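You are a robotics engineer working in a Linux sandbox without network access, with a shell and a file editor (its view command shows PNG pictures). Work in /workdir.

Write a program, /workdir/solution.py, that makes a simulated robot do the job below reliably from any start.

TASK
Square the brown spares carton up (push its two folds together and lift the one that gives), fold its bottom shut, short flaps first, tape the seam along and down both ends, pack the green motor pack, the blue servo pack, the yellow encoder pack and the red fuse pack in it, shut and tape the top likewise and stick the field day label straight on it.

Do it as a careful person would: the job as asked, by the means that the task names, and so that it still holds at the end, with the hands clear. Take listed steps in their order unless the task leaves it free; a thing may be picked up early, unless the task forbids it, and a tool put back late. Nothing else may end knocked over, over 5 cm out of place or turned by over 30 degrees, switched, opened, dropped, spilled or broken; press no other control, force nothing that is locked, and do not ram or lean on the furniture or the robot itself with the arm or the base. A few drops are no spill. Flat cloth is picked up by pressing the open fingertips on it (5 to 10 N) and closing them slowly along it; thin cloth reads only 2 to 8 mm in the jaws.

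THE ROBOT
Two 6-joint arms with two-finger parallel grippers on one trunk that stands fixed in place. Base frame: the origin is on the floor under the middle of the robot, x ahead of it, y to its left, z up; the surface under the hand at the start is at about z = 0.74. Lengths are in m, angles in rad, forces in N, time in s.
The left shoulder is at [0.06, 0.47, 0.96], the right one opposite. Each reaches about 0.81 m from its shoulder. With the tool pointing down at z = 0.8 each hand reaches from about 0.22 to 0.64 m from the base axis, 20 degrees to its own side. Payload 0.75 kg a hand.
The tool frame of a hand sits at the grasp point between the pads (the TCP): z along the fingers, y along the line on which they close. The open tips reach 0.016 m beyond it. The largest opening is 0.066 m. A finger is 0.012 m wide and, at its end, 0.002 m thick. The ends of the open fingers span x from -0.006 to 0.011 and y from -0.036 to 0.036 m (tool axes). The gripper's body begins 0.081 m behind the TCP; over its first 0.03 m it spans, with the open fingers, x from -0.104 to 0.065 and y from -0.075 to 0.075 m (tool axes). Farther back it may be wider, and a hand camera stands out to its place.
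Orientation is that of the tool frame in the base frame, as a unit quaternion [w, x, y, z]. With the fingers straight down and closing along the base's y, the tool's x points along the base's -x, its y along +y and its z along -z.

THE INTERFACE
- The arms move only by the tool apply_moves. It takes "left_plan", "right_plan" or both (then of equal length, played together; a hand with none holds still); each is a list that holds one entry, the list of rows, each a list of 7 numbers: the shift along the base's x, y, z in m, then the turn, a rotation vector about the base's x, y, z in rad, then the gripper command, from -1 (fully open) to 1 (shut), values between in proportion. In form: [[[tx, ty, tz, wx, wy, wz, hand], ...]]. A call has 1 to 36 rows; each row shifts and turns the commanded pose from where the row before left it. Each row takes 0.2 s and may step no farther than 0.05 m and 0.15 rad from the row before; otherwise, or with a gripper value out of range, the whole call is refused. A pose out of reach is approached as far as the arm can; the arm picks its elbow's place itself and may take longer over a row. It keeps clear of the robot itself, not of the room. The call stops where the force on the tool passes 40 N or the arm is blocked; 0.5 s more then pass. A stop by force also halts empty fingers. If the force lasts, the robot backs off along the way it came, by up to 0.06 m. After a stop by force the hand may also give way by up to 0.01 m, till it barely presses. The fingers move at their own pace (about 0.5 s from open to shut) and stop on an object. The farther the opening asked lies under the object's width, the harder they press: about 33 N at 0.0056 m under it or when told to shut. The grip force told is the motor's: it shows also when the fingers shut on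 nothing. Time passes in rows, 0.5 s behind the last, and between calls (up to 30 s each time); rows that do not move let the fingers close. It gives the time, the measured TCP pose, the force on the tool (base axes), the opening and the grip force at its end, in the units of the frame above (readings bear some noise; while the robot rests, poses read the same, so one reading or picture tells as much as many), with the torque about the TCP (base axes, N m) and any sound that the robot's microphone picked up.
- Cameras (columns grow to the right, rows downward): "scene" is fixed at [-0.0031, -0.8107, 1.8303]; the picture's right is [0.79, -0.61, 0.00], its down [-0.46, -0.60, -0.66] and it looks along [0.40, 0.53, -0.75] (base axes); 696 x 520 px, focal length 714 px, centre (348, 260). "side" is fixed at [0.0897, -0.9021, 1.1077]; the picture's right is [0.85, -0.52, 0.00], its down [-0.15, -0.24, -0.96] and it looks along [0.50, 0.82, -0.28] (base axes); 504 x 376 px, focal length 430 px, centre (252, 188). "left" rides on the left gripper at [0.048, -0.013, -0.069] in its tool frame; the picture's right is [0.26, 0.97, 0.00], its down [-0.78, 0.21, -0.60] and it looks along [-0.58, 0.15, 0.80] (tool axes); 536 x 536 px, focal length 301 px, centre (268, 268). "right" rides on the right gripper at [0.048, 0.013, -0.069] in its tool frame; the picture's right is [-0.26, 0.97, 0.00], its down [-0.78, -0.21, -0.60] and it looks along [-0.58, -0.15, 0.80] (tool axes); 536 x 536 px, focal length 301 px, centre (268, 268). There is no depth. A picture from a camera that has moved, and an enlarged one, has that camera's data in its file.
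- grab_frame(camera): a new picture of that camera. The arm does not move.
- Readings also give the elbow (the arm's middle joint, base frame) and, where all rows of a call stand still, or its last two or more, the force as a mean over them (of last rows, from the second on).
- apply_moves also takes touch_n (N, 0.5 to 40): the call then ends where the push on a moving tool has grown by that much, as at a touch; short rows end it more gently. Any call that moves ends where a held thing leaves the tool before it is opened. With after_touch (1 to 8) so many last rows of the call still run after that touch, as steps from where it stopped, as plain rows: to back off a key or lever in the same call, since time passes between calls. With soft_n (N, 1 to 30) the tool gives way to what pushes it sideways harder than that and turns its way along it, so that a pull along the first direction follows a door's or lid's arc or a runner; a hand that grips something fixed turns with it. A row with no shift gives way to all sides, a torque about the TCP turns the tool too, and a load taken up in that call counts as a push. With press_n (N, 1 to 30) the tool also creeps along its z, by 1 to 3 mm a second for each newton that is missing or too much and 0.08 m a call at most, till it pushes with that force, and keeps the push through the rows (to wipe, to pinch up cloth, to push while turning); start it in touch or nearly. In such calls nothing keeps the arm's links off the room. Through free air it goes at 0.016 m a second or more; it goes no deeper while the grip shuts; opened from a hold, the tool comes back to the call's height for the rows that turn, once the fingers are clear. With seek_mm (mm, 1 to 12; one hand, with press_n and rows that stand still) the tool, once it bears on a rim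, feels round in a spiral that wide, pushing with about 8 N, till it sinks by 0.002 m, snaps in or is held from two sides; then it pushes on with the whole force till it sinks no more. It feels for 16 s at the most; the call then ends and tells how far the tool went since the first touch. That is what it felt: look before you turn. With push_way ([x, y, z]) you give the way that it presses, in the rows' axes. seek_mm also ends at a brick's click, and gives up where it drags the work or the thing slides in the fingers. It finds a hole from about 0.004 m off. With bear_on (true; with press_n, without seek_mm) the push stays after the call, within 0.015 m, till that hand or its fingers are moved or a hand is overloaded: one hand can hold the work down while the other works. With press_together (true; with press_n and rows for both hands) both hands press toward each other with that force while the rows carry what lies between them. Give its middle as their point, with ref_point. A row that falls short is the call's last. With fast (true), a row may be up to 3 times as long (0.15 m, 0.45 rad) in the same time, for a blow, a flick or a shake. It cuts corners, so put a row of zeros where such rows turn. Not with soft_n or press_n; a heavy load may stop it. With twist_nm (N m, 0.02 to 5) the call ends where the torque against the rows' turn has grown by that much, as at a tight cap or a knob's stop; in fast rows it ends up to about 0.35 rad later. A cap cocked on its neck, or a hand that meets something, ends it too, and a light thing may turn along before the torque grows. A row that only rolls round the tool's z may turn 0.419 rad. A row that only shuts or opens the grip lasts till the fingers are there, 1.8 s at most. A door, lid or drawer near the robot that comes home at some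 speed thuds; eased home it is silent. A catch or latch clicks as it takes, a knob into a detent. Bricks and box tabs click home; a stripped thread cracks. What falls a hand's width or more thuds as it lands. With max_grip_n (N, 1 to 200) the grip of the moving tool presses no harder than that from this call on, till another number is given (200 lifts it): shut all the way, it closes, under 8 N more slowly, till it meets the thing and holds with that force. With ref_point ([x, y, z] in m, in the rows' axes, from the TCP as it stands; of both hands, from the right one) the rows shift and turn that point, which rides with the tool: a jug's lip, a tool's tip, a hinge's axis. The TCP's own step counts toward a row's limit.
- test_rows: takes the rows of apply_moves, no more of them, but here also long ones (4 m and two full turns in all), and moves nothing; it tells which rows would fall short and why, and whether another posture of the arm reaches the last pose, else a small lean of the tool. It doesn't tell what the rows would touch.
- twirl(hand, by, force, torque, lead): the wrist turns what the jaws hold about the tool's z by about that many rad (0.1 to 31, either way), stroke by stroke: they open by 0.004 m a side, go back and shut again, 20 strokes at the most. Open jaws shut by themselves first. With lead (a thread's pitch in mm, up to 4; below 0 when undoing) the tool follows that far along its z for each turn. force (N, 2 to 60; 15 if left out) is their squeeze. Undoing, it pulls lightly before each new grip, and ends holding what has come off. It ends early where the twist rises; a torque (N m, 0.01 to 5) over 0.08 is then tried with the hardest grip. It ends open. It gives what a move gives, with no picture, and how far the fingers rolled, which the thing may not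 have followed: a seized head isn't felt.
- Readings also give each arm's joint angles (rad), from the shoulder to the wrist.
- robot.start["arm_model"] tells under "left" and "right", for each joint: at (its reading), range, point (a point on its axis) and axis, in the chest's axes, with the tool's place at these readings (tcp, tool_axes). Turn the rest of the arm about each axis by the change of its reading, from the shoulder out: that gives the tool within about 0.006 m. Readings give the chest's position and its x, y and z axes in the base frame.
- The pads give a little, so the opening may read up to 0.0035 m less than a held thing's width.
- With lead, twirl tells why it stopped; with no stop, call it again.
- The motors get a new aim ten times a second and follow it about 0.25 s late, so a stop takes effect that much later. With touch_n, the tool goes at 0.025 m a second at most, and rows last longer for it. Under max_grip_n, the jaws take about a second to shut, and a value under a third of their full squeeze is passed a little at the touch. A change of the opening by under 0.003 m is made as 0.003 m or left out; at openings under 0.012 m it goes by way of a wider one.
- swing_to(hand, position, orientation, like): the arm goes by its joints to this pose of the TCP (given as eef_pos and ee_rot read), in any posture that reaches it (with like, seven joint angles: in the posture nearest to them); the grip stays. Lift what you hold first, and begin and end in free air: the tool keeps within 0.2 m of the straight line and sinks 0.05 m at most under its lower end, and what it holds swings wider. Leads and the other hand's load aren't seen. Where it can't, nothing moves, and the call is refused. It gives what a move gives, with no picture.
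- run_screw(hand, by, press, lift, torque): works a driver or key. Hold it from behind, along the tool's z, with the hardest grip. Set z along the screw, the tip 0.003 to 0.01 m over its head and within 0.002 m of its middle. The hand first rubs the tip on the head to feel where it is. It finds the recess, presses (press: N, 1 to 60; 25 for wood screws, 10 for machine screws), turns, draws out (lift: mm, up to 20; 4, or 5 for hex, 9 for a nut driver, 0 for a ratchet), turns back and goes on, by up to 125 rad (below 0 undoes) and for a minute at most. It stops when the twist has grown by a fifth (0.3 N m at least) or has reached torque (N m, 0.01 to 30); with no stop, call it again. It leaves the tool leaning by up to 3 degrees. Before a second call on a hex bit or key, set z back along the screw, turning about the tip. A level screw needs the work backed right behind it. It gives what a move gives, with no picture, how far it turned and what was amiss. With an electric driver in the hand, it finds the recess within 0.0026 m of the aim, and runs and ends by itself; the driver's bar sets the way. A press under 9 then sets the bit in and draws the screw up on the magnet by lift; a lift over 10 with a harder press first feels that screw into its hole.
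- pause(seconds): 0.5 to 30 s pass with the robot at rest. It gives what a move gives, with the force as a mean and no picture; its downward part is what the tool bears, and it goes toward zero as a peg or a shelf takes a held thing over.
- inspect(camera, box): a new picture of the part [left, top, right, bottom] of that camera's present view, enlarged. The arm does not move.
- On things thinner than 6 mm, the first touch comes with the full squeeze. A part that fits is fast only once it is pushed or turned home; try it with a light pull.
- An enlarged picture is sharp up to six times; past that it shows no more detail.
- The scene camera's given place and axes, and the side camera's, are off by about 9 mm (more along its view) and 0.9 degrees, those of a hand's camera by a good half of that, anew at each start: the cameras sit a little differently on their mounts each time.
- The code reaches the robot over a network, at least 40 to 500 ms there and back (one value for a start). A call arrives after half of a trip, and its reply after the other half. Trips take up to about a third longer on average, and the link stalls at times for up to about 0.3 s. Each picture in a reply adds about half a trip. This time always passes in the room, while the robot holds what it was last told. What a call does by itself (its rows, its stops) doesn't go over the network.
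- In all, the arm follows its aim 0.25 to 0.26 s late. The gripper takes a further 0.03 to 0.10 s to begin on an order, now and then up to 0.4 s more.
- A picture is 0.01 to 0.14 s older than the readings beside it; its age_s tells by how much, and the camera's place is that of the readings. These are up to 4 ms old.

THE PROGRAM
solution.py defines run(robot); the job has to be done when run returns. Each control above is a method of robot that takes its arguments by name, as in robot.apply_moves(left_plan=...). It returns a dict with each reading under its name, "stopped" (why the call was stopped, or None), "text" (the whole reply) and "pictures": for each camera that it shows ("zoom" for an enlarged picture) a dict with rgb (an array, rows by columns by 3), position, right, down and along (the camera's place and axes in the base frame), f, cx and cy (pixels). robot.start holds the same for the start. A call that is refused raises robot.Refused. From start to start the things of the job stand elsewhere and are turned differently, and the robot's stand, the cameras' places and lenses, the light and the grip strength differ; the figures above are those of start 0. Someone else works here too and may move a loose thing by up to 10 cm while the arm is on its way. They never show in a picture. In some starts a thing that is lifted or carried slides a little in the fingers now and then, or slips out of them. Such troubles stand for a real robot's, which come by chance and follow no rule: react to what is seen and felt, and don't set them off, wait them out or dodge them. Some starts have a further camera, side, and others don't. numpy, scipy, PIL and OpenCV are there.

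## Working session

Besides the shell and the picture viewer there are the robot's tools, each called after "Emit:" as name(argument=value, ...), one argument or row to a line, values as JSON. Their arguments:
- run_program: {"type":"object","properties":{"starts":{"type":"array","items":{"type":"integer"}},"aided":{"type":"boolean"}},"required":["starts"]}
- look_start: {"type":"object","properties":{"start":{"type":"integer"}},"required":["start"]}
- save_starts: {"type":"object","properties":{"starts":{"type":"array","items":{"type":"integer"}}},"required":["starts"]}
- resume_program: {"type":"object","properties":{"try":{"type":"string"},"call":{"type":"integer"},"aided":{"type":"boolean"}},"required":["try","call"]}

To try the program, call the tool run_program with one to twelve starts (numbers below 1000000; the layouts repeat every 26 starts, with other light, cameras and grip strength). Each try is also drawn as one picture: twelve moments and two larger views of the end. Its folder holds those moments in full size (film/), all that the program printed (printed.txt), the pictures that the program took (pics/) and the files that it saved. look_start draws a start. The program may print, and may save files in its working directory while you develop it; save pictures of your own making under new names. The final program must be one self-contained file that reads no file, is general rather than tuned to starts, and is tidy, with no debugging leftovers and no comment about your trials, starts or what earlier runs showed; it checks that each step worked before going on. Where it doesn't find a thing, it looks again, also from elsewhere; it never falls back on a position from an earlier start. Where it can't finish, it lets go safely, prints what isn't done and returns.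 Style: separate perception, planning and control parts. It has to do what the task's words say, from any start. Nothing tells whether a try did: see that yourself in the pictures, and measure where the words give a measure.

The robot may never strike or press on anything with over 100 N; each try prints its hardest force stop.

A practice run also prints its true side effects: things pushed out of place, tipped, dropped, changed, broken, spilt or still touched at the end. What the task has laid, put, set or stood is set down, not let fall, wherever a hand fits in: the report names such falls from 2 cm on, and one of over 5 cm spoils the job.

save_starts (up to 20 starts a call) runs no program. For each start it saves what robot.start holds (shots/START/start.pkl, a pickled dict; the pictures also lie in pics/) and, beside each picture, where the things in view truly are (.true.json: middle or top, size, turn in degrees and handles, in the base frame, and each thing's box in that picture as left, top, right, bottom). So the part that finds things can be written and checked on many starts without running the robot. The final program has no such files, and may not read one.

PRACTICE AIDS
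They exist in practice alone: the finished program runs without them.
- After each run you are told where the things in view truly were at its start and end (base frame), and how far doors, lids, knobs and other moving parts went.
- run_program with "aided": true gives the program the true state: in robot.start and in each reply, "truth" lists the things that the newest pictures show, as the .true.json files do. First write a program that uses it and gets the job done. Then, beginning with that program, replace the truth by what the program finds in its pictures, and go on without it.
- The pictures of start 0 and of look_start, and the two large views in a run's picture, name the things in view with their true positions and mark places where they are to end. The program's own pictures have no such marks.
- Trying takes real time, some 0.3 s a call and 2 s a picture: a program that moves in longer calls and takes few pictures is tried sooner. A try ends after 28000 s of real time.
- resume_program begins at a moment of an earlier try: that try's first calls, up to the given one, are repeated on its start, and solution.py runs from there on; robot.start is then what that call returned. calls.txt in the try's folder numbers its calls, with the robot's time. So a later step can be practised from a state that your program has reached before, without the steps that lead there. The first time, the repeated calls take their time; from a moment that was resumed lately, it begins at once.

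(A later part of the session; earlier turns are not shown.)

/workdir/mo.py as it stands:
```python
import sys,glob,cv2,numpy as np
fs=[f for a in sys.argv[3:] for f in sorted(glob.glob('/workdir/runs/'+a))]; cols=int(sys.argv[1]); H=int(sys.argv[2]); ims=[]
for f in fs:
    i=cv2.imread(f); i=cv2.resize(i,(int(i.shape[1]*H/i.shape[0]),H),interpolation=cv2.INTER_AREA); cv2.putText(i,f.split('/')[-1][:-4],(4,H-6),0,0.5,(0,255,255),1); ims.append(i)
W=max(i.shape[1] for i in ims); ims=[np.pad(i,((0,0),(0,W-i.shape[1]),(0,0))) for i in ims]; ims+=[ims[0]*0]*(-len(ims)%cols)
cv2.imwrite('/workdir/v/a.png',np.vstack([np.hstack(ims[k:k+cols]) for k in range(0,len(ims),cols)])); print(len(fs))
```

```bash
cd /workdir; sed -n 292,330p src/f_plan.py; cat src/y_dev.py | head -170; cat exp/full.py; cat st.py
```

```text
                return [at(stop)[0] for stop in stops]
            reached.add(stop)
            onward = [(stop[0] + 1, *spot) for spot in spots + [last[1:]] if math.dist(spot, stop[1:]) < 0.07]
            for step in ([last] if stop[0] == turns else onward) + [(0, *spot) for spot in spots if stop == first]:
                if step == last or at(step)[1] > 0.1:
                    heapq.heappush(queue, (cost + 0.25 - 0.1 * at(step)[1] + math.dist(step[1:], stop[1:]), stops + [step]))
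        raise Trouble("there is no room to turn the flat carton")

    @staticmethod
    def can(plan, *arguments):
        try:
            plan(*arguments)
        except Trouble:
            return False
        return True

    # ---- the carton between both hands

    def both_ends(self, start, goal, roll, lift, gap, without):
        """Both hands' move between two axes of the carton, and its margin. Shut fingers may meet the ends askew.

        Steep fingers hold badly, so they are the last choice for lifting.
        """
        def margins(paths):
            return self.margins(Move(paths, gap), ("carton", *without))

        force = 14 if self.world.packed else 8
        styles = list(itertools.product((0, 20, -20, 40, -40), (13, 17, 24, 30, 36), [0], [0.17]) if roll else
                      itertools.product([0], (17, 35, 56), [0] if gap else (0, 20, -20, 40, -40), (0.17, 0.09)))
        paths = {side: choose([(0.005 * abs(aside + skew) + 0.05 * tilt * bool(roll) - over,
                                carrying(side, start, goal, roll, lift, force, first + aside, tilt, skew, over))
                               for first in (0, 180) for aside, tilt, skew, over in styles],
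                              lambda path: margins({side: path}), "carry the carton") for side in SIDES}
        return Move(paths, gap), min(margins(paths))

    def rolling(self, carton, goal, rolls, without=()):
        """The move that rolls the carton over to an axis by one of these angles, clear of what stands round; and its margin."""
        start = clamp_axis(carton)
        balls = swept(outline(carton), [start.inv()])


# ---------------------------------------------------------------- development helpers
import pickle, json, os, glob, io, time, traceback
np.set_printoptions(precision=3, suppress=True, linewidth=170)
_G = globals()


class _P(pickle.Pickler):
    def persistent_id(self, o):
        if isinstance(o, type) and _G.get(o.__name__) is o and o.__module__ == Pose.__module__: return o.__name__
        if isinstance(o, Tap): return '@robot'


def dumps(o):
    b = io.BytesIO(); _P(b).dump(o); return b.getvalue()


def loads(b, robot=None):
    class U(pickle.Unpickler):
        def persistent_load(self, k): return robot if k == '@robot' else _G[k]
    return U(io.BytesIO(b)).load()


class Tap:
    """Wraps the robot; logs every call and keeps the newest truth."""
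    def __init__(self, robot):
        self._r = robot; self.start = robot.start; self.Refused = robot.Refused
        self.truth = {}; self.n = 0; self.k = 0; self.job = None; self.last = robot.start; self.log = open('log.txt', 'w')
        self._take(robot.start)
    def _take(self, r):
        self.fresh = set()
        for t in r.get('truth') or []:
            k = t['name'].replace('brown spares ', ''); self.truth[k] = t; self.fresh.add(k)
        if 'left_eef_pos' in r: self.last = r
    def say(self, *a):
        self.log.write('# ' + ' '.join(str(x) for x in a) + '\n'); self.log.flush()
    def __getattr__(self, name):
        f = getattr(self._r, name)
        def call(**k):
            try: r = f(**k)
            except self.Refused as e:
                self.say('REFUSED', name, e); raise
            self.n += 1; self._take(r)
            o = {a: b for a, b in k.items() if not a.endswith('_plan') and a not in ('position', 'orientation', 'like')}
            n = [(a[0], len(b[0])) for a, b in k.items() if a.endswith('_plan')]
            who = [f.name for f in traceback.extract_stack()[:-1] if f.name not in ('play', 'go', 'run', '<module>', 'call', 'wrapped')][-3:]
            s = '%d %s %s%s t=%s %s' % (self.n, name[:5], n or '', o or '', self.last.get('time_s'), '/'.join(who))
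            if r.get('stopped'): s += ' STOP=' + str(r['stopped'])
            if 'left_eef_pos' in r and name != 'grab_frame':
                for h in SIDES:
                    if self.job and (h + '_plan' in k or k.get('hand') == h or name == 'pause'):
                        a = self.job.rig[h]; q = np.array(r[h + '_joint angles'])[a.model.used] + a.offsets; m = a.model.chain(q)[0]
                        s += ' |%s p%s e%s f%s g%.0f' % (h[0], m.p, ((m.p - a.aim.p) * 1000).round().astype(int), np.round(r[h + '_ft_force']).astype(int), 1000 * r[h + '_finger_gap'])
                extra = [l for l in r['text'].split('\n') if not l.startswith(('time_s', 'left_', 'right_', 'chest', 'truth', 'left joints', 'right joints', 'stops so far')) and l.strip()]
                if extra: s += ' || ' + '; '.join(extra)[:400]
            self.log.write(s + '\n'); self.log.flush()
            return r
        return call


def snap(tap, name, cam='scene', centre=None, size=0.5):
    """Saves a picture, enlarged about a point if one is given."""
    if centre is None:
        p = tap.grab_frame(camera=cam)['pictures'][cam]
    else:
        c = tap.cams[cam]; d = np.array(centre) - c['position']; z = d @ c['along']
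        u, v = c['cx'] + c['f'] * (d @ c['right']) / z, c['cy'] + c['f'] * (d @ c['down']) / z
        W, H = 2 * c['cx'], 2 * c['cy']; w = min(W, c['f'] * size / z) / 2; h = w * H / W
        u = min(max(u, w), W - w); v = min(max(v, h), H - h)
        p = tap.inspect(camera=cam, box=[int(u - w), int(v - h), int(u + w), int(v + h)])['pictures']['zoom']
    im = np.ascontiguousarray(p['rgb'][..., ::-1]); im = (255 * (im / 255.) ** 0.75).astype(np.uint8)
    cv2.putText(im, name, (5, 20), 0, 0.7, (0, 255, 255), 2)
    cv2.imwrite('s_%03d_%s.png' % (tap.n, name), im)
    return p


fp = lambda F: '(%.3f %.3f %.1f)' % (*F.p[:2], math.degrees(F.yaw))


def describe(t):
    if isinstance(t, Sleeve): return 'sleeve%s %.0f' % (fp(t.frame), math.degrees(t.angle))
    if isinstance(t, Carton): return 'carton%s %s %s' % (fp(t.frame), 'inv' if t.inverted else 'up', np.degrees(t.flaps).round())
    if isinstance(t, Block): return 'block%s h%.3f' % (fp(t.pose), t.size[2])
    return 'None' if t is None else fp(t.frame) + (' up%d z%s' % (t.up, t.frame.R[:, 1].round(1)) if isinstance(t, Gun) else '')


def true_carton(tap):
    T = tap.truth; s = ''
    if 'carton inside' in tap.fresh: s += ' in %s y%s t%s' % (T['carton inside']['top'], T['carton inside']['yaw'], T['carton inside'].get('tilt'))
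    for k in sorted(T):
        if 'now' in T[k] and k in tap.fresh: s += ' %s=%d' % (''.join(w[0] for w in k.split()[1:3]), T[k]['now'])
    return s


def gunstate(job, tap, tag=''):
    """In-hand error of the gun from truth."""
    a = job.rig['right']; tap.grab_frame(camera='right'); t = tap.truth['red tape gun']; G = a.pose * job.in_hand[1].grip.inv()
    c, h = G.inv()(np.array(t['centre'])), G.inv()(np.array(t['handles'][0])); d = c - h
    tap.say(tag, 'gun c', (c * 1000).round(), 'pitch %.1f pry %.1f' % (math.degrees(math.atan2(d[2], d[0])), math.degrees(math.atan2(d[1], d[0]) - math.atan2(0.0173, 0.0937))), '' if 'red tape gun' in tap.fresh else 'stale')


def ends(job, tap):
    """Close pictures of both ends of the carton."""
    c = job.carton
    for side in SIDES:
        way = SIGN[side] * c.frame.R[:, 1]; target = c.frame((0, SIGN[side] * END, c.top - 0.02))
        opts = [(0.01 * abs(sl - 55) + 0.005 * abs(a), Move({side: [watching(target, turn(Z, rad(a)) @ way, 0.24, sl)]}, MAX_GAP)) for sl in (35, 45, 55, 65) for a in (0, 20, -20, 40, -40)]
        job.hands.begin(choose(opts, job.planner.margins, 'look')); snap(tap, 'end', side)


def after(job, name, extra):
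    """Runs extra() after each call of a Job method."""
    f = getattr(Job, name)
    def g(self, *a, **k):
        r = f(self, *a, **k); extra(); return r
    setattr(Job, name, g)


def dev_run(robot, until=None, hook=None, state=None):
    tap = Tap(robot); first = 0
    if isinstance(state, dict): state = state[int(os.getcwd().split('start')[-1])]
    if state:
        fn, = glob.glob('/workdir/runs/%s_start*/state_*_%s.pkl' % tuple(state.split(':'))) if '_' not in state else glob.glob('/workdir/runs/%s/state_*_%s.pkl' % tuple(state.split(':')))
        first, job, tap.cams, tap.n, truth, last = loads(open(fn, 'rb').read(), tap); tap.truth = {**truth, **tap.truth}; tap.last = last
        if not hasattr(job.planner.world, 'packed'): job.planner.world.packed = job.packed; first = first - (first > 4) - (first > 13)
    else:
        tap.cams = {c: {k: v for k, v in p.items() if k != 'rgb'} for c, p in robot.start['pictures'].items()}; job = Job(tap)
    tap.job = job; _G['TAP'] = tap

    def logged(name):
        f = _G[name]
        def wrapped(sights, *a):
            if 'pack' in name: tap.say('levels', a[1:])  if a[1:] else None
            t0 = time.process_time(); r = f(sights, *a)
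            tap.say(name, a[0] if a and isinstance(a[0], str) else '', describe(r) if not isinstance(r, Pose) else (r.p, np.degrees(to_rotvec(r.R))), '%.1fs' % (time.process_time() - t0),
                    ('TRUE' + true_carton(tap)) if 'carton' in name or 'sleeve' in name else '')
            if len(sights) < (20 if 'gun' in name else 8): open('f_%03d_%s.pkl' % (tap.n, name), 'wb').write(dumps(([(s.view, job.eyes.gains[s.view.camera]) for s in sights], a, r)))
            return r
        _G[name] = wrapped
    for name in [n for n in _G if n.startswith('find_')]: logged(name)
    init = Trouble.__init__
    def trouble(self, *a):
        Exception.__init__(self, *a)
        if 'choose' not in [f.name for f in traceback.extract_stack()[-2:]]: tap.say('TROUBLE', *a)
    Trouble.__init__ = trouble
    now = [first]
    def dump():
        last = {k: v for k, v in tap.last.items() if k in ('time_s',)}
        open('state_%02d_%d.pkl' % (now[0], tap.n), 'wb').write(dumps((now[0], job, tap.cams, tap.n, tap.truth, last)))
    approach = Job.approach
    def dumping(self, *a):
        if not glob.glob('state_*_%d.pkl' % tap.n): dump()
        return approach(self, *a)
    Job.approach = dumping
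    if hook and hook(job, tap): return job
    for i, (words, step) in enumerate(job.steps()):
        if i < first: continue
        now[0] = i
        for f in glob.glob('state_*_%d.pkl' % tap.n): os.remove(f)
        dump()
        if i == until: print('until', tap.n, tap.last['time_s']); return job
        tap.say('STEP', i, words, tap.n)
        if not job.attempt(words, step): print('FAILED at', i, tap.n); return job
    print('done', tap.n, tap.last['time_s'])
    return job
def hook(job,tap):
    after(job,'meet',lambda: tap.say('met',describe(job.carton),job.rig['right'].force))
    for n in ('bend','finish','carry'): after(job,n,lambda: snap(tap,'c','scene',job.carton.frame((0,0,0.1)),0.5))
    f=Scout.look_at_end
    def g(self,side):
        s=f(self,side); cv2.imwrite('s_%03d_end.png'%tap.n,s.view.rgb[...,::-1]); return s
    Scout.look_at_end=g
    r=Job.recover; n=[0]
    def rec(self):
        snap(tap,'fail','scene'); n[0]+=1
        if n[0]>9: raise SystemExit
        r(self)
    Job.recover=rec
def run(robot):
    try: dev_run(robot, hook=hook)
    except SystemExit: pass
exec(open('lib.py').read())
import sys,time
class Refused(Exception): pass
def state(s):
    fn,=glob.glob('/workdir/runs/%s/state_*_%s.pkl'%tuple(s.split(':')))
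    return loads(open(fn,'rb').read())[1]
```

```bash
cd /workdir; cat src/e_moves.py
```

```text
# ======================================================================
# Planning: the paths on which the hands work on the things. Angles given as plain numbers are in degrees.
# ======================================================================

MAX_GAP = 0.066
TIP = vec(0.0025, 0, 0.016)  # the point between the fingertips, in the tool frame
CAMERA, CAMERA_AIM = vec(0.048, 0, -0.069), 31  # where a hand's camera sits, and how far off the tool's z it sees best


def tip_at(R, point):
    return Pose(point - R @ TIP, R)


def lean(toward, tilt):
    """The tool's axes when it leans back from upright toward a direction; the jaws close across that direction."""
    way, c, s = heading(bearing(toward)), math.cos(rad(tilt)), math.sin(rad(tilt))
    return axes_zx(-s * way - c * Z, c * way - s * Z)


def watching(target, toward, distance, slant):
    """The pose from which a hand's camera looks at a target, standing off toward a direction."""
    eye = target - distance * lean(toward, slant)[:, 2]
    R = lean(toward, slant - CAMERA_AIM)
    return Pose(eye - R @ CAMERA, R)


# For the left hand (the right one mirrors it): its place, the point of the table that it points at, and its roll.
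SURVEY = (((0.36, 0.34, 1.08), (0.38, 0.33), 0), ((0.25, 0.35, 1.05), (0.45, 0.3), -30),
          ((0.3, 0.2, 1.15), (0.58, 0), 0), ((0.36, 0.14, 1.12), (0.42, -0.12), 0),
          ((0.4, 0.18, 1.1), (0.4, 0.14), 0), ((0.5, 0.22, 0.98), (0.56, 0.08), 0),
          ((0.5, 0.32, 1.0), (0.42, 0.12), -70), ((0.42, 0.12, 0.95), (0.44, 0.05), -110),
          ((0.34, 0.13, 0.97), (0.5, 0.16), -60), ((0.28, 0.28, 0.96), (0.44, 0.15), 70),
          ((0.44, 0.15, 1.0), (0.38, 0.1), 100), ((0.46, 0.4, 1.04), (0.45, 0.2), 120),
          ((0.36, 0.55, 1.08), (0.44, 0.58), 20), ((0.45, 0.58, 1.06), (0.45, 0.6), -60))


def surveying(side, shoulder):
    """Poses from which a hand's camera sees the table from many sides; the two hands keep out of each other's way."""
    poses, mirror = [], vec(1, SIGN[side], 1)
    for place, target, roll in SURVEY[::SIGN[side]]:
        way = mirror * (vec(*target, TABLE) - place)
        poses.append(Pose(mirror * place, turn(way, SIGN[side] * rad(roll))
                          @ axes_zx(way, (shoulder - mirror * place) * (1, 1, 0))))
    return poses


def dragging(start, goal, spot, shoulder, tilt, force=6):
    """Fingertips pressed on a spot of the flat carton take it from one place to another."""
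    frames = [start.middle.toward(goal.middle, k) for k in np.linspace(0, 1, 5)]
    toward = frames[2].inv()(shoulder) - spot
    poses = [frame * tip_at(lean(toward, tilt), spot + Z * 0.009) for frame in frames]
    pulls = [0.5 * force * unit(b.p - a.p + 1e-6) for a, b in zip(poses, poses[1:])]
    return ([poses[0].shifted(Z * 0.09), poses[0].shifted(Z * 0.012), poses[0].pushing(-Z * force)]
            + [pose.pushing(pull - Z * force) for pose, pull in zip(poses[1:], pulls)]
            + [poses[-1].shifted(Z * 0.012), poses[-1].shifted(Z * 0.09)])


def at_fold(frame, side, x, z, tilt=40, inward=0.0, down=0.0):
    """Shut fingers that point at one of the lying carton's two outer folds."""
    way = SIGN[side] * frame.R[:, 0]
    R = axes_zy(way * math.tan(rad(tilt)) - Z, -frame.R[:, 0])
    return tip_at(R, frame((x, 0, z))).pushing(inward * way - down * Z)


def at_rising_fold(frame, angle, inward=0.0, down=0.0, outside=0.0, above=0.0):
    x, z = vec(LONG / 2 + outside, 0.002 + above) + SHORT * heading(rad(angle))[:2]
    return at_fold(frame, "right", x, z, 40 - 0.3 * min(angle, 60), inward, down)


FOLD_PUSH = {2: 21, 8: 21, 15: 17, 30: 12, 50: 7, 70: 4, 90: 3}  # the force with which the fold is pushed at each angle
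OVERBEND = (100, 112, 125, 134)
STOP_AT_FOLD = -LONG / 2 - 0.006  # where the left fingers stand, for the carton to be pushed against
BESIDE_FOLDS = {"left": -LONG / 2 - 0.022, "right": LONG / 2 + SHORT + 0.022}


def squaring(frame):
    """The outline of both hands' moves in squaring the carton up."""
    paths = {side: [at_fold(frame, side, x, z) for z in (0.1, 0.004)] for side, x in BESIDE_FOLDS.items()}
    paths["left"] += [at_fold(frame, "left", STOP_AT_FOLD, 0.004)] + leaving_fold(frame)
    paths["right"] += [at_rising_fold(frame, angle) for angle in (2, 30, 60, 90) + OVERBEND]
    return paths


def leaving_fold(frame):
    return [at_fold(frame, "left", -0.13, 0.035), at_fold(frame, "left", -0.26, 0.14)]


def clamp_axis(carton):
    """The line on which both hands hold the carton between them: the y axis of this frame."""
    if isinstance(carton, Sleeve):
        return carton.middle * flat_pose(0, 0, carton.rise[2] / 2 + BOARD, math.pi / 2)
    return carton.frame.shifted(Z * (0.095 if carton.inverted else 0.084))


def fork(side, axis, roll, out=0.0, force=0.0, tilt=13, skew=0):
    """Fingertips on one end of the carton; the y axis of the frame runs from hand to hand."""
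    way = SIGN[side] * axis.R[:, 1]
    R = turn(axis.R[:, 1], rad(roll)) @ turn(Z, rad(skew)) @ lean(way, 90 - tilt * math.cos(rad(roll)))
    return tip_at(R, axis.p + way * (END + out)).pushing(-force * way)


def carried(start, goal, lift):
    """The line between the hands on its way at a height over the table (0 in sliding), with the part of the way done."""
    ends = [Pose((*end.p[:2], TABLE + lift), end.R) if lift else end for end in (start, goal)]
    return [(ends[0].toward(ends[1], done), done) for done in np.linspace(0, 1, 9)]


def carrying(side, start, goal, roll, lift, force, first, tilt, skew, over):
    """One hand's part in moving the carton between both hands, rolling it over on the way or else sliding it."""
    def pose(axis, done, out=0.0, push=0.0, up=0.0):
        return fork(side, axis.shifted(Z * up), first + done * roll, out, push, tilt, skew)

    return ([pose(start, 0, 0.04, up=over), pose(start, 0, 0.022, up=0.01), pose(start, 0, 0.003), pose(start, 0, 0, force)]
            + [pose(axis, done, 0, force) for axis, done in carried(start, goal, lift)]
            + [pose(goal, 1, 0, force, -0.002), pose(goal, 1, 0.022, up=0.01), pose(goal, 1, 0.04, up=over)])


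def on_flap(carton, way, angle, radius, off, shift=0.0):
    """A point by the flap that hinges toward a direction: so far from the hinge and off its outer face; and its normal."""
    short = abs(way @ carton.frame.R[:, 1]) > 0.5
    hinge = carton.frame((0, shift, carton.hinge - INSET * short)) + way * ((END if short else SIDE) - BOARD / 2)
    c, s = math.cos(rad(angle)), math.sin(rad(angle))
    normal = c * way + s * Z
    return hinge + radius * (c * Z - s * way) + off * normal, normal


# The paths on the flaps have two poses on the way in and three on the way out. The hand leans by so much more than usual.


def folding_short(carton, side, more):
    """Bends a short flap far into the carton, so that it stays down. The hand rights itself to clear the hinge.

    The light carton follows fingertips that slide on it. So they keep to one spot near the flap's edge till it is level,
    and then take a new one nearer the hinge.
    """
    way = SIGN[side] * carton.frame.R[:, 1]

    def pose(angle, radius, force=0.0):
        point, normal = on_flap(carton, way, angle, radius, 0.005)
        return tip_at(lean(way, np.interp(angle, (100, 150), (31, 15)) + more), point).pushing(-force * normal)

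    start = pose(min(math.degrees(carton.flaps[SIDES.index(side)]), 0) - 20, 0.06)
    return ([start.shifted(Z * 0.08), start]
            + [pose(angle, 0.06, min(angle / 4, 4)) for angle in np.linspace(0, 90, 7)]
            + [pose(65, 0.06), pose(45, 0.06), pose(45, 0.036)]
            + [pose(angle, 0.036, 7) for angle in np.linspace(66, 156, 7)]
            + [pose(100, 0.036), pose(55, 0.036), pose(55, 0.036).shifted(Z * 0.09)])


def folding_long(carton, side, more):
    """Folds a long flap down: the left hand the far one, the right hand the near one.

    The leaning fingers cross, so that they meet the flaps' edges right opposite each other and don't turn the carton.
    """
    way = SIGN[side] * carton.frame.R[:, 0]
    R = lean(SIGN[side] * carton.frame.R[:, 1], 45 + 10 * SIGN[side] + more)
    first, depth = min(math.degrees(carton.flaps[2 + SIDES.index(side)]), 0) - 8, 0.017 - 0.002 * SIGN[side]

    def pose(angle, force=0.0):
        edge, _ = on_flap(carton, way, angle, FLAP, 0, 0.05 - SIGN[side] * CROSS)
        c, s = math.cos(rad(max(angle, 0))), math.sin(rad(max(angle, 0)))
        return tip_at(R, edge + (0.019 * s + 0.01 * c) * way + (0.006 * s - depth * c) * Z).pushing(
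            -force * (c * way + s * Z))

    start = pose(first).shifted(way * 0.014)
    return ([start.shifted(Z * 0.07), start]
            + [pose(angle, np.interp(angle, (first, 45), (1, 5))) for angle in np.linspace(first, 90, 10)]
            + [pose(70), pose(30), pose(30).shifted(Z * 0.06)])


CROSS = 0.018


def spread_angle(carton):
    """How far the long flaps are bent outward: for a hand to fit between them, and at the top to reach into the carton."""
    return 28 if carton.inverted else 85


def spreading(carton, side, more):
    """Bends a long flap outward. The hand keeps high till it is past the short flap."""
    way, widest = SIGN[side] * carton.frame.R[:, 0], spread_angle(carton)

    def pose(angle, force=0.0):
        point, normal = on_flap(carton, way, -angle, np.interp(angle, (0, 35, 70), (0.056, 0.061, 0.056)), -0.004,
                                0.068 - SIGN[side] * 0.02)
        tilt = np.interp(angle, (20, 70), (39, 49)) if side == "left" else 25
        return tip_at(lean(SIGN[side] * carton.frame.R[:, 1], tilt + more), point).pushing(force * normal)

    start, end = pose(-max(math.degrees(carton.flaps[2 + SIDES.index(side)]), 0)).shifted(-way * 0.015), pose(widest / 2 - 15)
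    return ([start.shifted(Z * 0.07), start]
            + [pose(angle, np.interp(angle, (0, 25), (1.5, 5))) for angle in np.linspace(0, widest, 6)]
            + [pose(0.7 * widest), end, end.shifted(Z * 0.08)])


def holding_flaps(carton):
    """The open left fingers press both long flaps flat."""
    pose = carton.frame * tip_at(lean(heading(rad(75)), 55), vec(0, 0.04, carton.top + 0.005))
    return [pose.shifted(Z * 0.12), pose.shifted(Z * 0.05), pose.pushing(-Z * 12)]


def holding_aside(carton):
    """The shut left fingers keep the far flap down, beside the tape's way."""
    pose = carton.frame * tip_at(lean(heading(rad(52)), 62), vec(0.05, 0.05, carton.top + 0.005))
    return [pose.shifted(Z * 0.035), pose.shifted(Z * 0.003), pose.pushing(-Z * 9)]


def gun_grip(tilt=31):
    """The right hand's pose in the gun's frame."""
    return Pose((-0.037, -0.018, -0.008), lean(-X, tilt))


def sagged(grip, times=1.0):
    """The grip once the lifted gun has sagged in the jaws."""
    return grip.toward(Pose((0.005, -0.002, 0.001), turn(Y, rad(6))).inv() * grip, times)


def fetching(pose):
    """The way down to the lying gun."""
    return [pose.shifted(Z * 0.17), pose.shifted(Z * 0.055), pose]


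GUN_TAIL = vec(-0.135, -0.018, 0)


def upright_across(point, across, sign, tilt):
    """A hand whose jaws close along a level line, one way round or the other, tilted about that line."""
    return Pose(point, turn(across, rad(tilt)) @ axes_zy(-Z, sign * across))


def on_handle(gun, ahead, sign, tilt, sideways):
    """A hand on the handle of the gun, whichever way up that lies; so far ahead of its tail."""
    point = np.maximum(gun.frame(GUN_TAIL + X * ahead), (-9, -9, TABLE + 0.021 + 0.0004 * abs(sideways)))
    return upright_across(point, gun.frame.R[:, 1 if gun.up else 2], sign, tilt).turned(turn(gun.frame.R[:, 0], rad(sideways)))


# The paths that set a fallen gun right have three poses to the grip, and two away from it.


def toppling(frame, angle):
    """The turn by which a gun that stands on edge tips over toward lying as it should."""
    fall = -unit(frame.R[:, 2] * (1, 1, 0))
    return Pose().turned(turn(cross(Z, fall), rad(angle)), vec(*frame(GUN_HUB)[:2], TABLE) + GUN_LEVEL * fall)


def towing(gun, taken, place):
    """The gun is dragged to a place; one that stands on edge is tipped over there."""
    poses = [(gun.frame.toward(place, k) * gun.frame.inv() * taken).shifted(Z * 0.004) for k in np.linspace(0, 1, 6)]
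    poses += [toppling(place, angle) * poses[-1] for angle in (24, 48) if gun.up == 0]
    drawn = descent(poses[-1], 0.05)[0]
    return descent(taken, 0.13) + poses + [drawn, drawn.shifted(Z * 0.09)]


def hoisting(taken, place, sign, tilts, shoulder):
    """The gun is lifted by its tail till it hangs, and is laid down at a place, roller first. It pivots in the jaws."""
    def over_place(x, z):
        return upright_across(place((x, GUN_TAIL[1], z)), place.R[:, 1], sign, np.interp(z, (0.05, 0.25), tilts))

    length, out = 0.284, (taken.p - shoulder) * (1, 1, 0)
    arc = [over_place(0.02 - length * math.sin(angle), length * math.cos(angle) - GUN_LEVEL)
           for angle in np.radians((8, 22, 40, 60))] + [over_place(GUN_TAIL[0], 0)]
    return (descent(taken, 0.13) + [taken.shifted(Z * 0.34 - unit(out) * max(norm(out) - 0.45, 0)), arc[0].shifted(Z * 0.085)]
            + arc + descent(arc[-1], 0.13)[1::-1])


# The roller's way over the carton: its place along the seam and over the top, the gun's slope, and the forces with
# which it presses along the seam and down. The hand rests between these runs.
NEAR, FAR = -END - ROLLER_RADIUS, END + ROLLER_RADIUS
TAPE_RUNS = {
    "come": ((NEAR - 0.03, 0.04, 62, 0, 0), (NEAR - 0.018, -0.053, 70, 0, 0)),
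    "meet near end": ((NEAR, -0.053, 70, 5, 0),),
    "climb": ((NEAR, -0.015, 68, 5, 0), (NEAR, 0, 66, 3, -2), (NEAR + 0.004, 0.02, 63, 0, -2), (0.015 - END, 0.02, 60, 1, 0),
              (0.018 - END, ROLLER_RADIUS, 60, 0, 8), (-0.05, ROLLER_RADIUS, 60, 0, 8)),
    "run": ((0.04, ROLLER_RADIUS, 45, 0, 8), (0.098, ROLLER_RADIUS, 30, 0, 8)),
    "round": ((0.108, ROLLER_RADIUS, 25, 0, 4), (END + 0.003, 0.011, 25, 0, 1), (FAR + 0.007, 0.004, 25, 0, 0),
              (FAR + 0.007, -0.011, 25, 0, 0)),
    "meet far end": ((FAR, -0.011, 25, -4, 1),),
    "cut": ((FAR, -0.025, 26, -4, 1), (FAR, -0.05, 36, -4, 1), (FAR, -0.056, 55, -4, 1)),
    "cut deeper": ((FAR, -0.059, 61, -5, 1),),
    "cut deepest": ((FAR, -0.062, 67, -6, 1),),
    "draw off": ((FAR + 0.01, -0.067, 58, 0, 0), (FAR + 0.025, -0.05, 55, 0, 0)),
    "leave": ((FAR + 0.028, 0.03, 55, 0, 0), (0.05, 0.07, 60, 0, 0), (-0.15, 0.06, 60, 0, 0))}


def taping(carton, grip, runs=TAPE_RUNS):
    """The right hand's path for these runs of a taping."""
    seam = carton.frame.R[:, 1]

    def pose(place, height, slope, forward, down):
        roller, (c, s, _) = carton.frame((0, place, carton.top + height)), heading(rad(slope))
        R = axes_zx(-carton.frame.R[:, 0], -c * seam - s * Z)
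        return (Pose(roller - R @ GUN_ROLLER, R) * grip).pushing(forward * seam - down * Z, roller)

    return [pose(*point) for run in runs for point in TAPE_RUNS[run]]


def pack_grip(size, tilt=8):
    """The hand's pose in a pack's frame: the jaws close along its y, and the hand leans toward its x."""
    return tip_at(lean(X, tilt), Z * (size[2] / 2 - 0.016))


# The packs go in two stacks in the middle of the carton, where the short flaps pass them. For each: how far its middle
# is from the seam, and how far it may be off along the seam.
LAYOUT = {"green": (0.029, 0.005), "blue": (0.031, 0.014), "yellow": (0.033, 0.01), "red": (0.036, 0.014)}


def stowed(carton, name, sizes):
    """A pack's frame as the hand lets go of it in the carton, and the block of the room that it then has to lie in.

    It goes on the lower stack. On the floor it lies along the seam and goes in tilted, for the hand to clear the wall;
    on top it lies across.
    """
    levels = {1: FLOOR, -1: FLOOR}
    for other in itertools.takewhile(name.__ne__, PACKS):
        levels[min(levels, key=levels.get)] += sizes[other][2]
    half, size, (across, play) = min(levels, key=levels.get), sizes[name], LAYOUT[name]
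    on_top = levels[half] > FLOOR
    lying = carton.frame * flat_pose(half * across, 0, levels[half] + size[2] / 2, rad(180 if on_top else -90))
    tilt = 0.0 if on_top else rad(10)
    return (lying.turned(turn(carton.frame.R[:, 1], -half * tilt)).shifted(Z * tilt * size[1] / 2),
            Block(lying, size + 2 * (vec(0.011, play, 0.009) if on_top else vec(play, 0.011, 0.009))))


def descent(pose, height=0.09):
    """The way down to a pose along the tool's own axis."""
    return [pose.shifted(-pose.R[:, 2] * height), pose.shifted(-pose.R[:, 2] * 0.03), pose]


def label_grip(pitch, flip, skew=0):
    """The hand's pose in the label's frame as it pinches the free end."""
    R = turn(Z, rad(skew)) @ axes_zx(vec(1, 0, -math.tan(rad(pitch))), flip * Y)
    return tip_at(R, vec(0.018 - LABEL[0] / 2, 0, -0.003))


def label_place(carton, side):
    """Where a hand lays the label: on the near flap, with the free end toward itself."""
    return carton.frame * flat_pose(-0.032, 0, carton.top, -SIGN[side] * math.pi / 2)


def peeling(label, flip, skew):
    """Three poses to the label's free end, and three away with it."""
    pose = label * label_grip(20, flip, skew)
    back = -unit(pose.R[:, 2] * (1, 1, 0))
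    return ([pose.shifted(0.05 * back + 0.1 * Z), pose.shifted(0.04 * back), pose]
            + [pose.shifted(label.R @ vec(-x, 0, z)) for x, z in ((0.03, 0.015), (0.08, 0.06), (0.08, 0.14))])


def laying(place, flip, skew):
    """Four poses lower the hanging label so that its far end lands first; in three more the fingers draw off it."""
    R = label_grip(35, flip, skew).R

    def pose(height, back=0.0):
        return place * tip_at(R, vec(LABEL[0] / 2 - math.sqrt(0.075 ** 2 - min(height, 0.05) ** 2) - back, 0, height))

    return [pose(0.1), pose(0.055), pose(0.03), pose(0.004), pose(0.006, 0.02), pose(0.015, 0.05), pose(0.08, 0.09)]


def dabbing(place, x, tilt):
    """Parted fingertips press the label on, leaning toward its far end."""
    pose = place * tip_at(lean(X, tilt), X * x)
    return [pose.shifted(Z * 0.015), pose.pushing(-Z * 8), pose.shifted(Z * 0.015)]
```

```bash
cd /workdir; grep "^#" runs/109_start58/log.txt | cut -c1-220 | head -50; cat runs/109_start58/printed.txt | head; echo; grep -n "def find_pack" -A48 src/d_see.py; grep -n "def tape_shown" -A25 src/d_see.py; ls runs/109_start55/s_*end.png runs/109_start58/f_*pack* | head -40
```

```text
# STEP 0 finding the things 0
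# find_pack green block(0.319 -0.069 -116.7) h0.040 1.4s 
# find_pack blue block(0.448 0.022 97.1) h0.034 1.3s 
# find_pack yellow block(0.343 0.070 -15.0) h0.038 1.2s 
# find_pack red block(0.356 0.208 47.0) h0.024 1.9s 
# find_flat_carton  sleeve(0.427 -0.283 -112.9) 2 2.6s TRUE in [0.385, -0.26, 0.818] y-113.0 tNone bb=0 bt=0 bw=178 fb=0 ft=0 lb=0 lw=2 rb=0 rw=2
# find_gun  (0.521 -0.619 4.8) up1 z[-0.1  1.   0. ] 1.3s 
# find_feeder  (0.567 -0.012 -1.1) 5.2s 
# STEP 1 making room 48
# find_pack yellow block(0.342 0.069 -15.4) h0.038 0.2s 
# find_pack yellow block(0.302 0.297 145.5) h0.038 0.2s 
# find_pack green block(0.319 -0.067 63.1) h0.040 0.2s 
# find_pack green block(0.801 0.163 -153.0) h0.040 0.3s 
# find_pack blue block(0.450 0.022 96.4) h0.034 0.3s 
# TROUBLE stopped in row 1 (left hand): the force on the tool passed its limit at 41 N (the readings are from after the stop); the commanded pose is now the measured one
# find_pack blue block(0.453 0.023 95.6) h0.034 0.3s 
# find_pack blue block(0.453 0.021 -84.4) h0.034 0.3s 
# TROUBLE stopped in row 1 (left hand): the force on the tool passed its limit at 42 N (the readings are from after the stop); the commanded pose is now the measured one
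# find_pack blue block(0.455 0.023 95.7) h0.034 0.3s 
# find_pack blue block(0.455 0.023 95.5) h0.034 0.3s 
# TROUBLE stopped in row 1 (left hand): the force on the tool passed its limit at 41 N (the readings are from after the stop); the commanded pose is now the measured one
# find_pack blue block(0.457 0.021 -84.4) h0.034 0.2s 
# find_pack blue block(0.458 0.021 95.2) h0.034 0.2s 
# TROUBLE stopped in row 1 (left hand): the force on the tool passed its limit at 40 N (the readings are from after the stop); the commanded pose is now the measured one
# find_pack blue block(0.459 0.024 -81.8) h0.034 0.3s 
# find_pack blue block(0.459 0.023 -82.0) h0.034 0.2s 
# TROUBLE stopped in row 1 (left hand): the force on the tool passed its limit at 41 N (the readings are from after the stop); the commanded pose is now the measured one
# find_pack blue block(0.461 0.023 97.3) h0.034 0.3s 
Trouble in making room: stopped in row 1 (left hand): the force on the tool passed its limit at 41 N (the readings are from after the stop); the commanded pose is now the measured one.
Trouble in making room: stopped in row 1 (left hand): the force on the tool passed its limit at 42 N (the readings are from after the stop); the commanded pose is now the measured one.
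Trouble in making room: stopped in row 1 (left hand): the force on the tool passed its limit at 41 N (the readings are from after the stop); the commanded pose is now the measured one.
Trouble in making room: stopped in row 1 (left hand): the force on the tool passed its limit at 40 N (the readings are from after the stop); the commanded pose is now the measured one.
Trouble in making room: stopped in row 1 (left hand): the force on the tool passed its limit at 41 N (the readings are from after the stop); the commanded pose is now the measured one.
FAILED at 1 206

196:def find_pack(sights, name, levels=(TABLE,)):
197-    """The pack as a block that lies at one of these levels, on whichever face; the block's x is its longer side."""
198-    a, b, c = PACKS[name]
199-    found = []
200-    for level in levels:
201-        for place in likely_places(sights, name, (a, b), level - TABLE + c / 2, 5):
202-            near = best_sights(sights, [standing_on(level, (a, b, c), *place).corners()], 5)
203-            fits = []
204-            for (size, favour), spun in itertools.product((((a, b, c), 1.0), ((a, c, b), 0.92), ((b, c, a), 0.9)), range(4)):
205-                values, _ = fit_shape(near, name, lambda v: [standing_on(level, size, *v).corners()],
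206-                                      place + Z * spun * math.pi / 4, (0.006, 0.006, 0.15))
207-                block = standing_on(level, size, *values)
208-                fits.append((favour * covered(near, [block.corners()], lambda s: s.evidence(name)), block))
209-            amount, block = max(fits, key=lambda fit: fit[0])
210-            quality = share(near, [block.corners()], lambda s: s.evidence(name))
211-            printed = share(near, [block.corners()], lambda s: s.view.clear * ramp(0.3 - s.saturation, 0.1)
212-                            * ramp(s.light - 0.6, 0.2) * (1 - s.colour("mat")))
213-            if quality > 0.3 and printed > 0.1:
214-                found.append((amount if len(levels) > 1 else quality, block))
215-    return max(found, key=lambda fit: fit[0])[1] if found else None
216-
217-
218-def find_flat_carton(sights):
219-    """The flat carton. The slits between its upper flaps tell which way round it lies."""
220-    def fitted(start):
221-        return fit_shape(sights, "brown", lambda v: Sleeve.flat(*v).pieces(), start, (0.008, 0.008, 0.06), 8)
222-
223-    for place in likely_places(sights, "brown", (LONG + SHORT, TALL + 2 * FLAP), 0.005, 2, 0.008):
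224-        values, quality = fitted(place)
225-        if quality > 0.7:
226-            values = min((values, values + Z * math.pi), key=lambda v: slit_light(sights, Sleeve.flat(*v).frame))
227-            return Sleeve.flat(*fitted(values)[0])
228-    return None
229-
230-
231-def slit_light(sights, frame):
232-    darkest = []
233-    for y in (-0.09, 0.09):
234-        points = grid(frame * Pose((SHORT - LONG / 2, y, 0.01)), 0.012, 0.02, 0.001)
235-        mean, shown = seen_from_above(sights, points, lambda s: s.light)
236-        if shown.min() > 0:
237-            darkest.append(mean.mean(0).min() / np.median(mean))
238-    return min(darkest, default=1.0)
239-
240-
241-def find_sleeve(sights, guess):
242-    """The lying carton near a guess."""
243-    def sleeve(v):
244-        angle = float(np.clip(v[3], FLAT, rad(135)))
376:def tape_shown(sight, carton, side):
377-    """Whether tape, which is of a fuller colour than the card beside it, covers one half of the seam and its end."""
378-    stations = [(y, 0) for y in (0.01, 0.04, 0.07, 0.1)] + [(END, -0.015), (END, -0.03)]
379-    points = carton.frame([[(x, SIGN[side] * y, carton.top + z) for x in (-0.056, -0.048, -0.006, 0.006, 0.048, 0.056)]
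380-                           for y, z in stations])
381-    fullness = sight.view.sample(points, cv2.blur(sight.saturation, (5, 5)))
382-    fullness[sight.view.sample(points, sight.view.clear) == 0] = np.nan
383-    return bool((np.fmin(*fullness[:, 2:4].T) - np.fmin.reduce(fullness[:, [0, 1, 4, 5]], 1) > 0.15).all())
384-
385-
386-def shown_in_place(sights, colour, thing):
387-    """Whether the pictures show a thing where it is taken to be, and no better anywhere near by."""
388-    pivot = Pose(middle(thing))
389-    pieces = [pivot.inv()(piece) for piece in thing.pieces()]
390-
391-    def shape(v):
392-        return [(pivot * flat_pose(*v[:2], 0, v[2]))(piece) for piece in pieces]
393-
394-    near = best_sights(sights, thing.pieces(), 3)
395-    best = fit_shape(near, colour, shape, (0, 0, 0), (0.02, 0.02, 0.1))[1]
396-    return share(near, thing.pieces(), lambda s: s.evidence(colour)) > max(0.3, best - 0.12)
397-
398-
399-def table_edge(sights):
400-    """The x of the table's front edge."""
401-    points = grid(flat_pose(0.32, -0.1, TABLE, 0), 0.14, 0.35, 0.002)
runs/109_start55/s_444_end.png
runs/109_start55/s_519_end.png
runs/109_start55/s_593_end.png
runs/109_start55/s_667_end.png
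runs/109_start55/s_742_end.png
runs/109_start58/f_050_find_pack.pkl
runs/109_start58/f_064_find_pack.pkl
runs/109_start58/f_067_find_pack.pkl
runs/109_start58/f_081_find_pack.pkl
runs/109_start58/f_084_find_pack.pkl
runs/109_start58/f_106_find_pack.pkl
runs/109_start58/f_109_find_pack.pkl
runs/109_start58/f_131_find_pack.pkl
runs/109_start58/f_134_find_pack.pkl
runs/109_start58/f_155_find_pack.pkl
runs/109_start58/f_158_find_pack.pkl
runs/109_start58/f_180_find_pack.pkl
runs/109_start58/f_183_find_pack.pkl
runs/109_start58/f_206_find_pack.pkl
```

```bash
cd /workdir; python3 mo.py 4 400 "109_start55/s_*end.png"
```

```text
5
```

View /workdir/v/a.png

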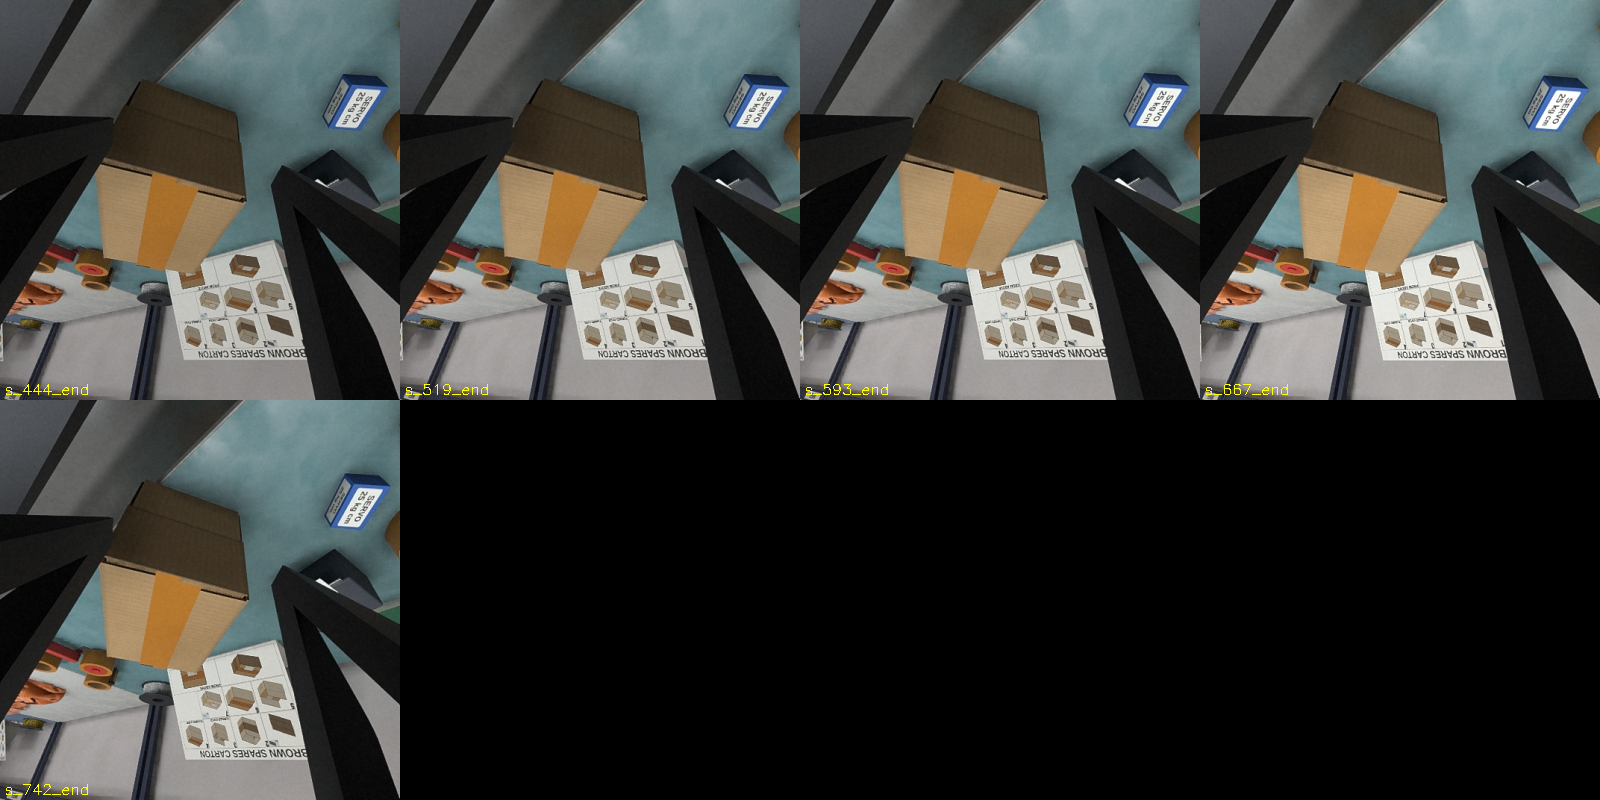

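```bash
cd /workdir; grep -n "class Sight" -A62 src/d_see.py; cat t62.py | head -30; python3 - <<'E'
import cv2,numpy as np
ims=[]
for n in (444,742):
    im=cv2.imread('runs/109_start55/s_%d_end.png'%n)[90:300,110:350].astype(float)
    ims.append(cv2.resize(np.clip(im*3,0,255).astype(np.uint8),None,fx=3,fy=3))
cv2.imwrite('v/a.png',np.hstack(ims))
E
```

```text
26:class Sight:
27-    """A placed picture, read as how far each pixel is of each colour. Only the maps that were used last are kept."""
28-
29-    def __init__(self, view, gains):
30-        self.view, self.gains = view, gains.astype(np.float32)
31-
32-    @functools.lru_cache(10)
33-    def tones(self):
34-        """Each pixel's hue, saturation and light."""
35-        rgb = (cv2.GaussianBlur(self.view.rgb.astype(np.float32), (0, 0), 0.7) + 2) * self.gains
36-        red, blue = np.log(rgb[..., 0] / rgb[..., 1]), np.log(rgb[..., 2] / rgb[..., 1])
37-        return np.degrees(np.arctan2(blue, red)), np.hypot(red, blue), rgb.max(2) / float(MAT_COLOUR.max())
38-
39-    @property
40-    def saturation(self):
41-        return self.tones()[1]
42-
43-    @property
44-    def light(self):
45-        return self.tones()[2]
46-
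47-    @functools.lru_cache(8)
48-    def slopes(self):
49-        """How fast the light changes along the picture's two axes, relative to itself."""
50-        level = cv2.GaussianBlur(np.log(self.light + 0.05), (0, 0), 0.7)
51-        return np.dstack([cv2.Sobel(level, -1, *order, scale=1 / 8) for order in ((1, 0), (0, 1))])
52-
53-    @functools.lru_cache(20)
54-    def colour(self, name):
55-        hues, saturation, light = self.tones()
56-        if name == "white":
57-            share = ramp(0.16 - saturation, 0.06) * ramp(light - 1.25, 0.2)
58-        elif name == "bench":
59-            share = ramp(0.07 - saturation, 0.03) * ramp(0.3 - np.abs(light - 1.0), 0.1)
60-        else:
61-            hue, tolerance, least = HUES[name]
62-            share = (ramp(tolerance - np.abs(wrap(hues - hue, 360)), 8) * ramp(saturation - least, least / 2)
63-                     * ramp(light - 0.2, 0.1))
64-            if name == "mat":
65-                share *= ramp(0.42 - saturation, 0.06) * ramp(light - 0.4, 0.1)
66-        return (share * self.view.clear).astype(np.float32)
67-
68-    @functools.lru_cache(32)
69-    def evidence(self, name):
70-        """From 1 where a thing of this colour shows, to -1 where the table does. Print on it counts half."""
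71-        own, mat = self.colour(name), self.colour("mat")
72-        if name == "white":
73-            own = cv2.morphologyEx(own, cv2.MORPH_CLOSE, np.ones((9, 9)))
74-        elif name in PACKS:
75-            own = np.maximum(own, 0.5 * enclosed(own > 0.5) * (1 - mat))
76-        against = np.maximum(np.maximum(mat, 0.5 * self.colour("bench")), 0.25)
77-        signed = (own - against * np.clip(1 - 2 * own, 0, 1) ** 0.5) * self.view.clear
78-        return cv2.GaussianBlur(signed.astype(np.float32), (0, 0), 1.3)
79-
80-
81-def enclosed(mask):
82-    """The convex hulls of a mask's patches."""
83-    hulls = np.zeros(mask.shape, np.uint8)
84-    joined = cv2.morphologyEx(mask.astype(np.uint8), cv2.MORPH_CLOSE, np.ones((5, 5)))
85-    for outline in cv2.findContours(joined, cv2.RETR_EXTERNAL, cv2.CHAIN_APPROX_SIMPLE)[0]:
86-        cv2.fillConvexPoly(hulls, cv2.convexHull(outline), 1)
87-    return hulls
88-
import re,glob,sys
for d in sorted(glob.glob('runs/09[5-9]_*')+glob.glob('runs/10[0-4]_*')):
    try: L=open(d+'/log.txt').read().split('\n')
    except: continue
    rec=None
    for l in L:
        if 'find_held_gun' in l: rec=[]; 
        if rec is None: continue
        m=re.search(r'\|r p\[([^\]]*)\] e\[([^\]]*)\] f\[([^\]]*)\]',l)
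        if m and ('roll' in l or 'run_tape/settle' in l):
            e=list(map(int,m.group(2).split())); f=list(map(int,m.group(3).split()))
            a=round(-0.57*e[0]+0.82*e[1]); rec.append(('m' if 'meet' in l else 's' if 'settle' in l else 'r')+'%d,%d'%(a,e[2])+('!' if 'snap' in l else '')+('(%d)'%l.count('rip') if 'rip' in l else ''))
        if 'TROUBLE' in l or 'STEP' in l:
            if rec: print(d[5:].replace('start',''),'BAD' if 'tape doesn' in l else 'tr ' if 'TROU' in l else 'ok ',' '.join(rec))
            rec=None
```

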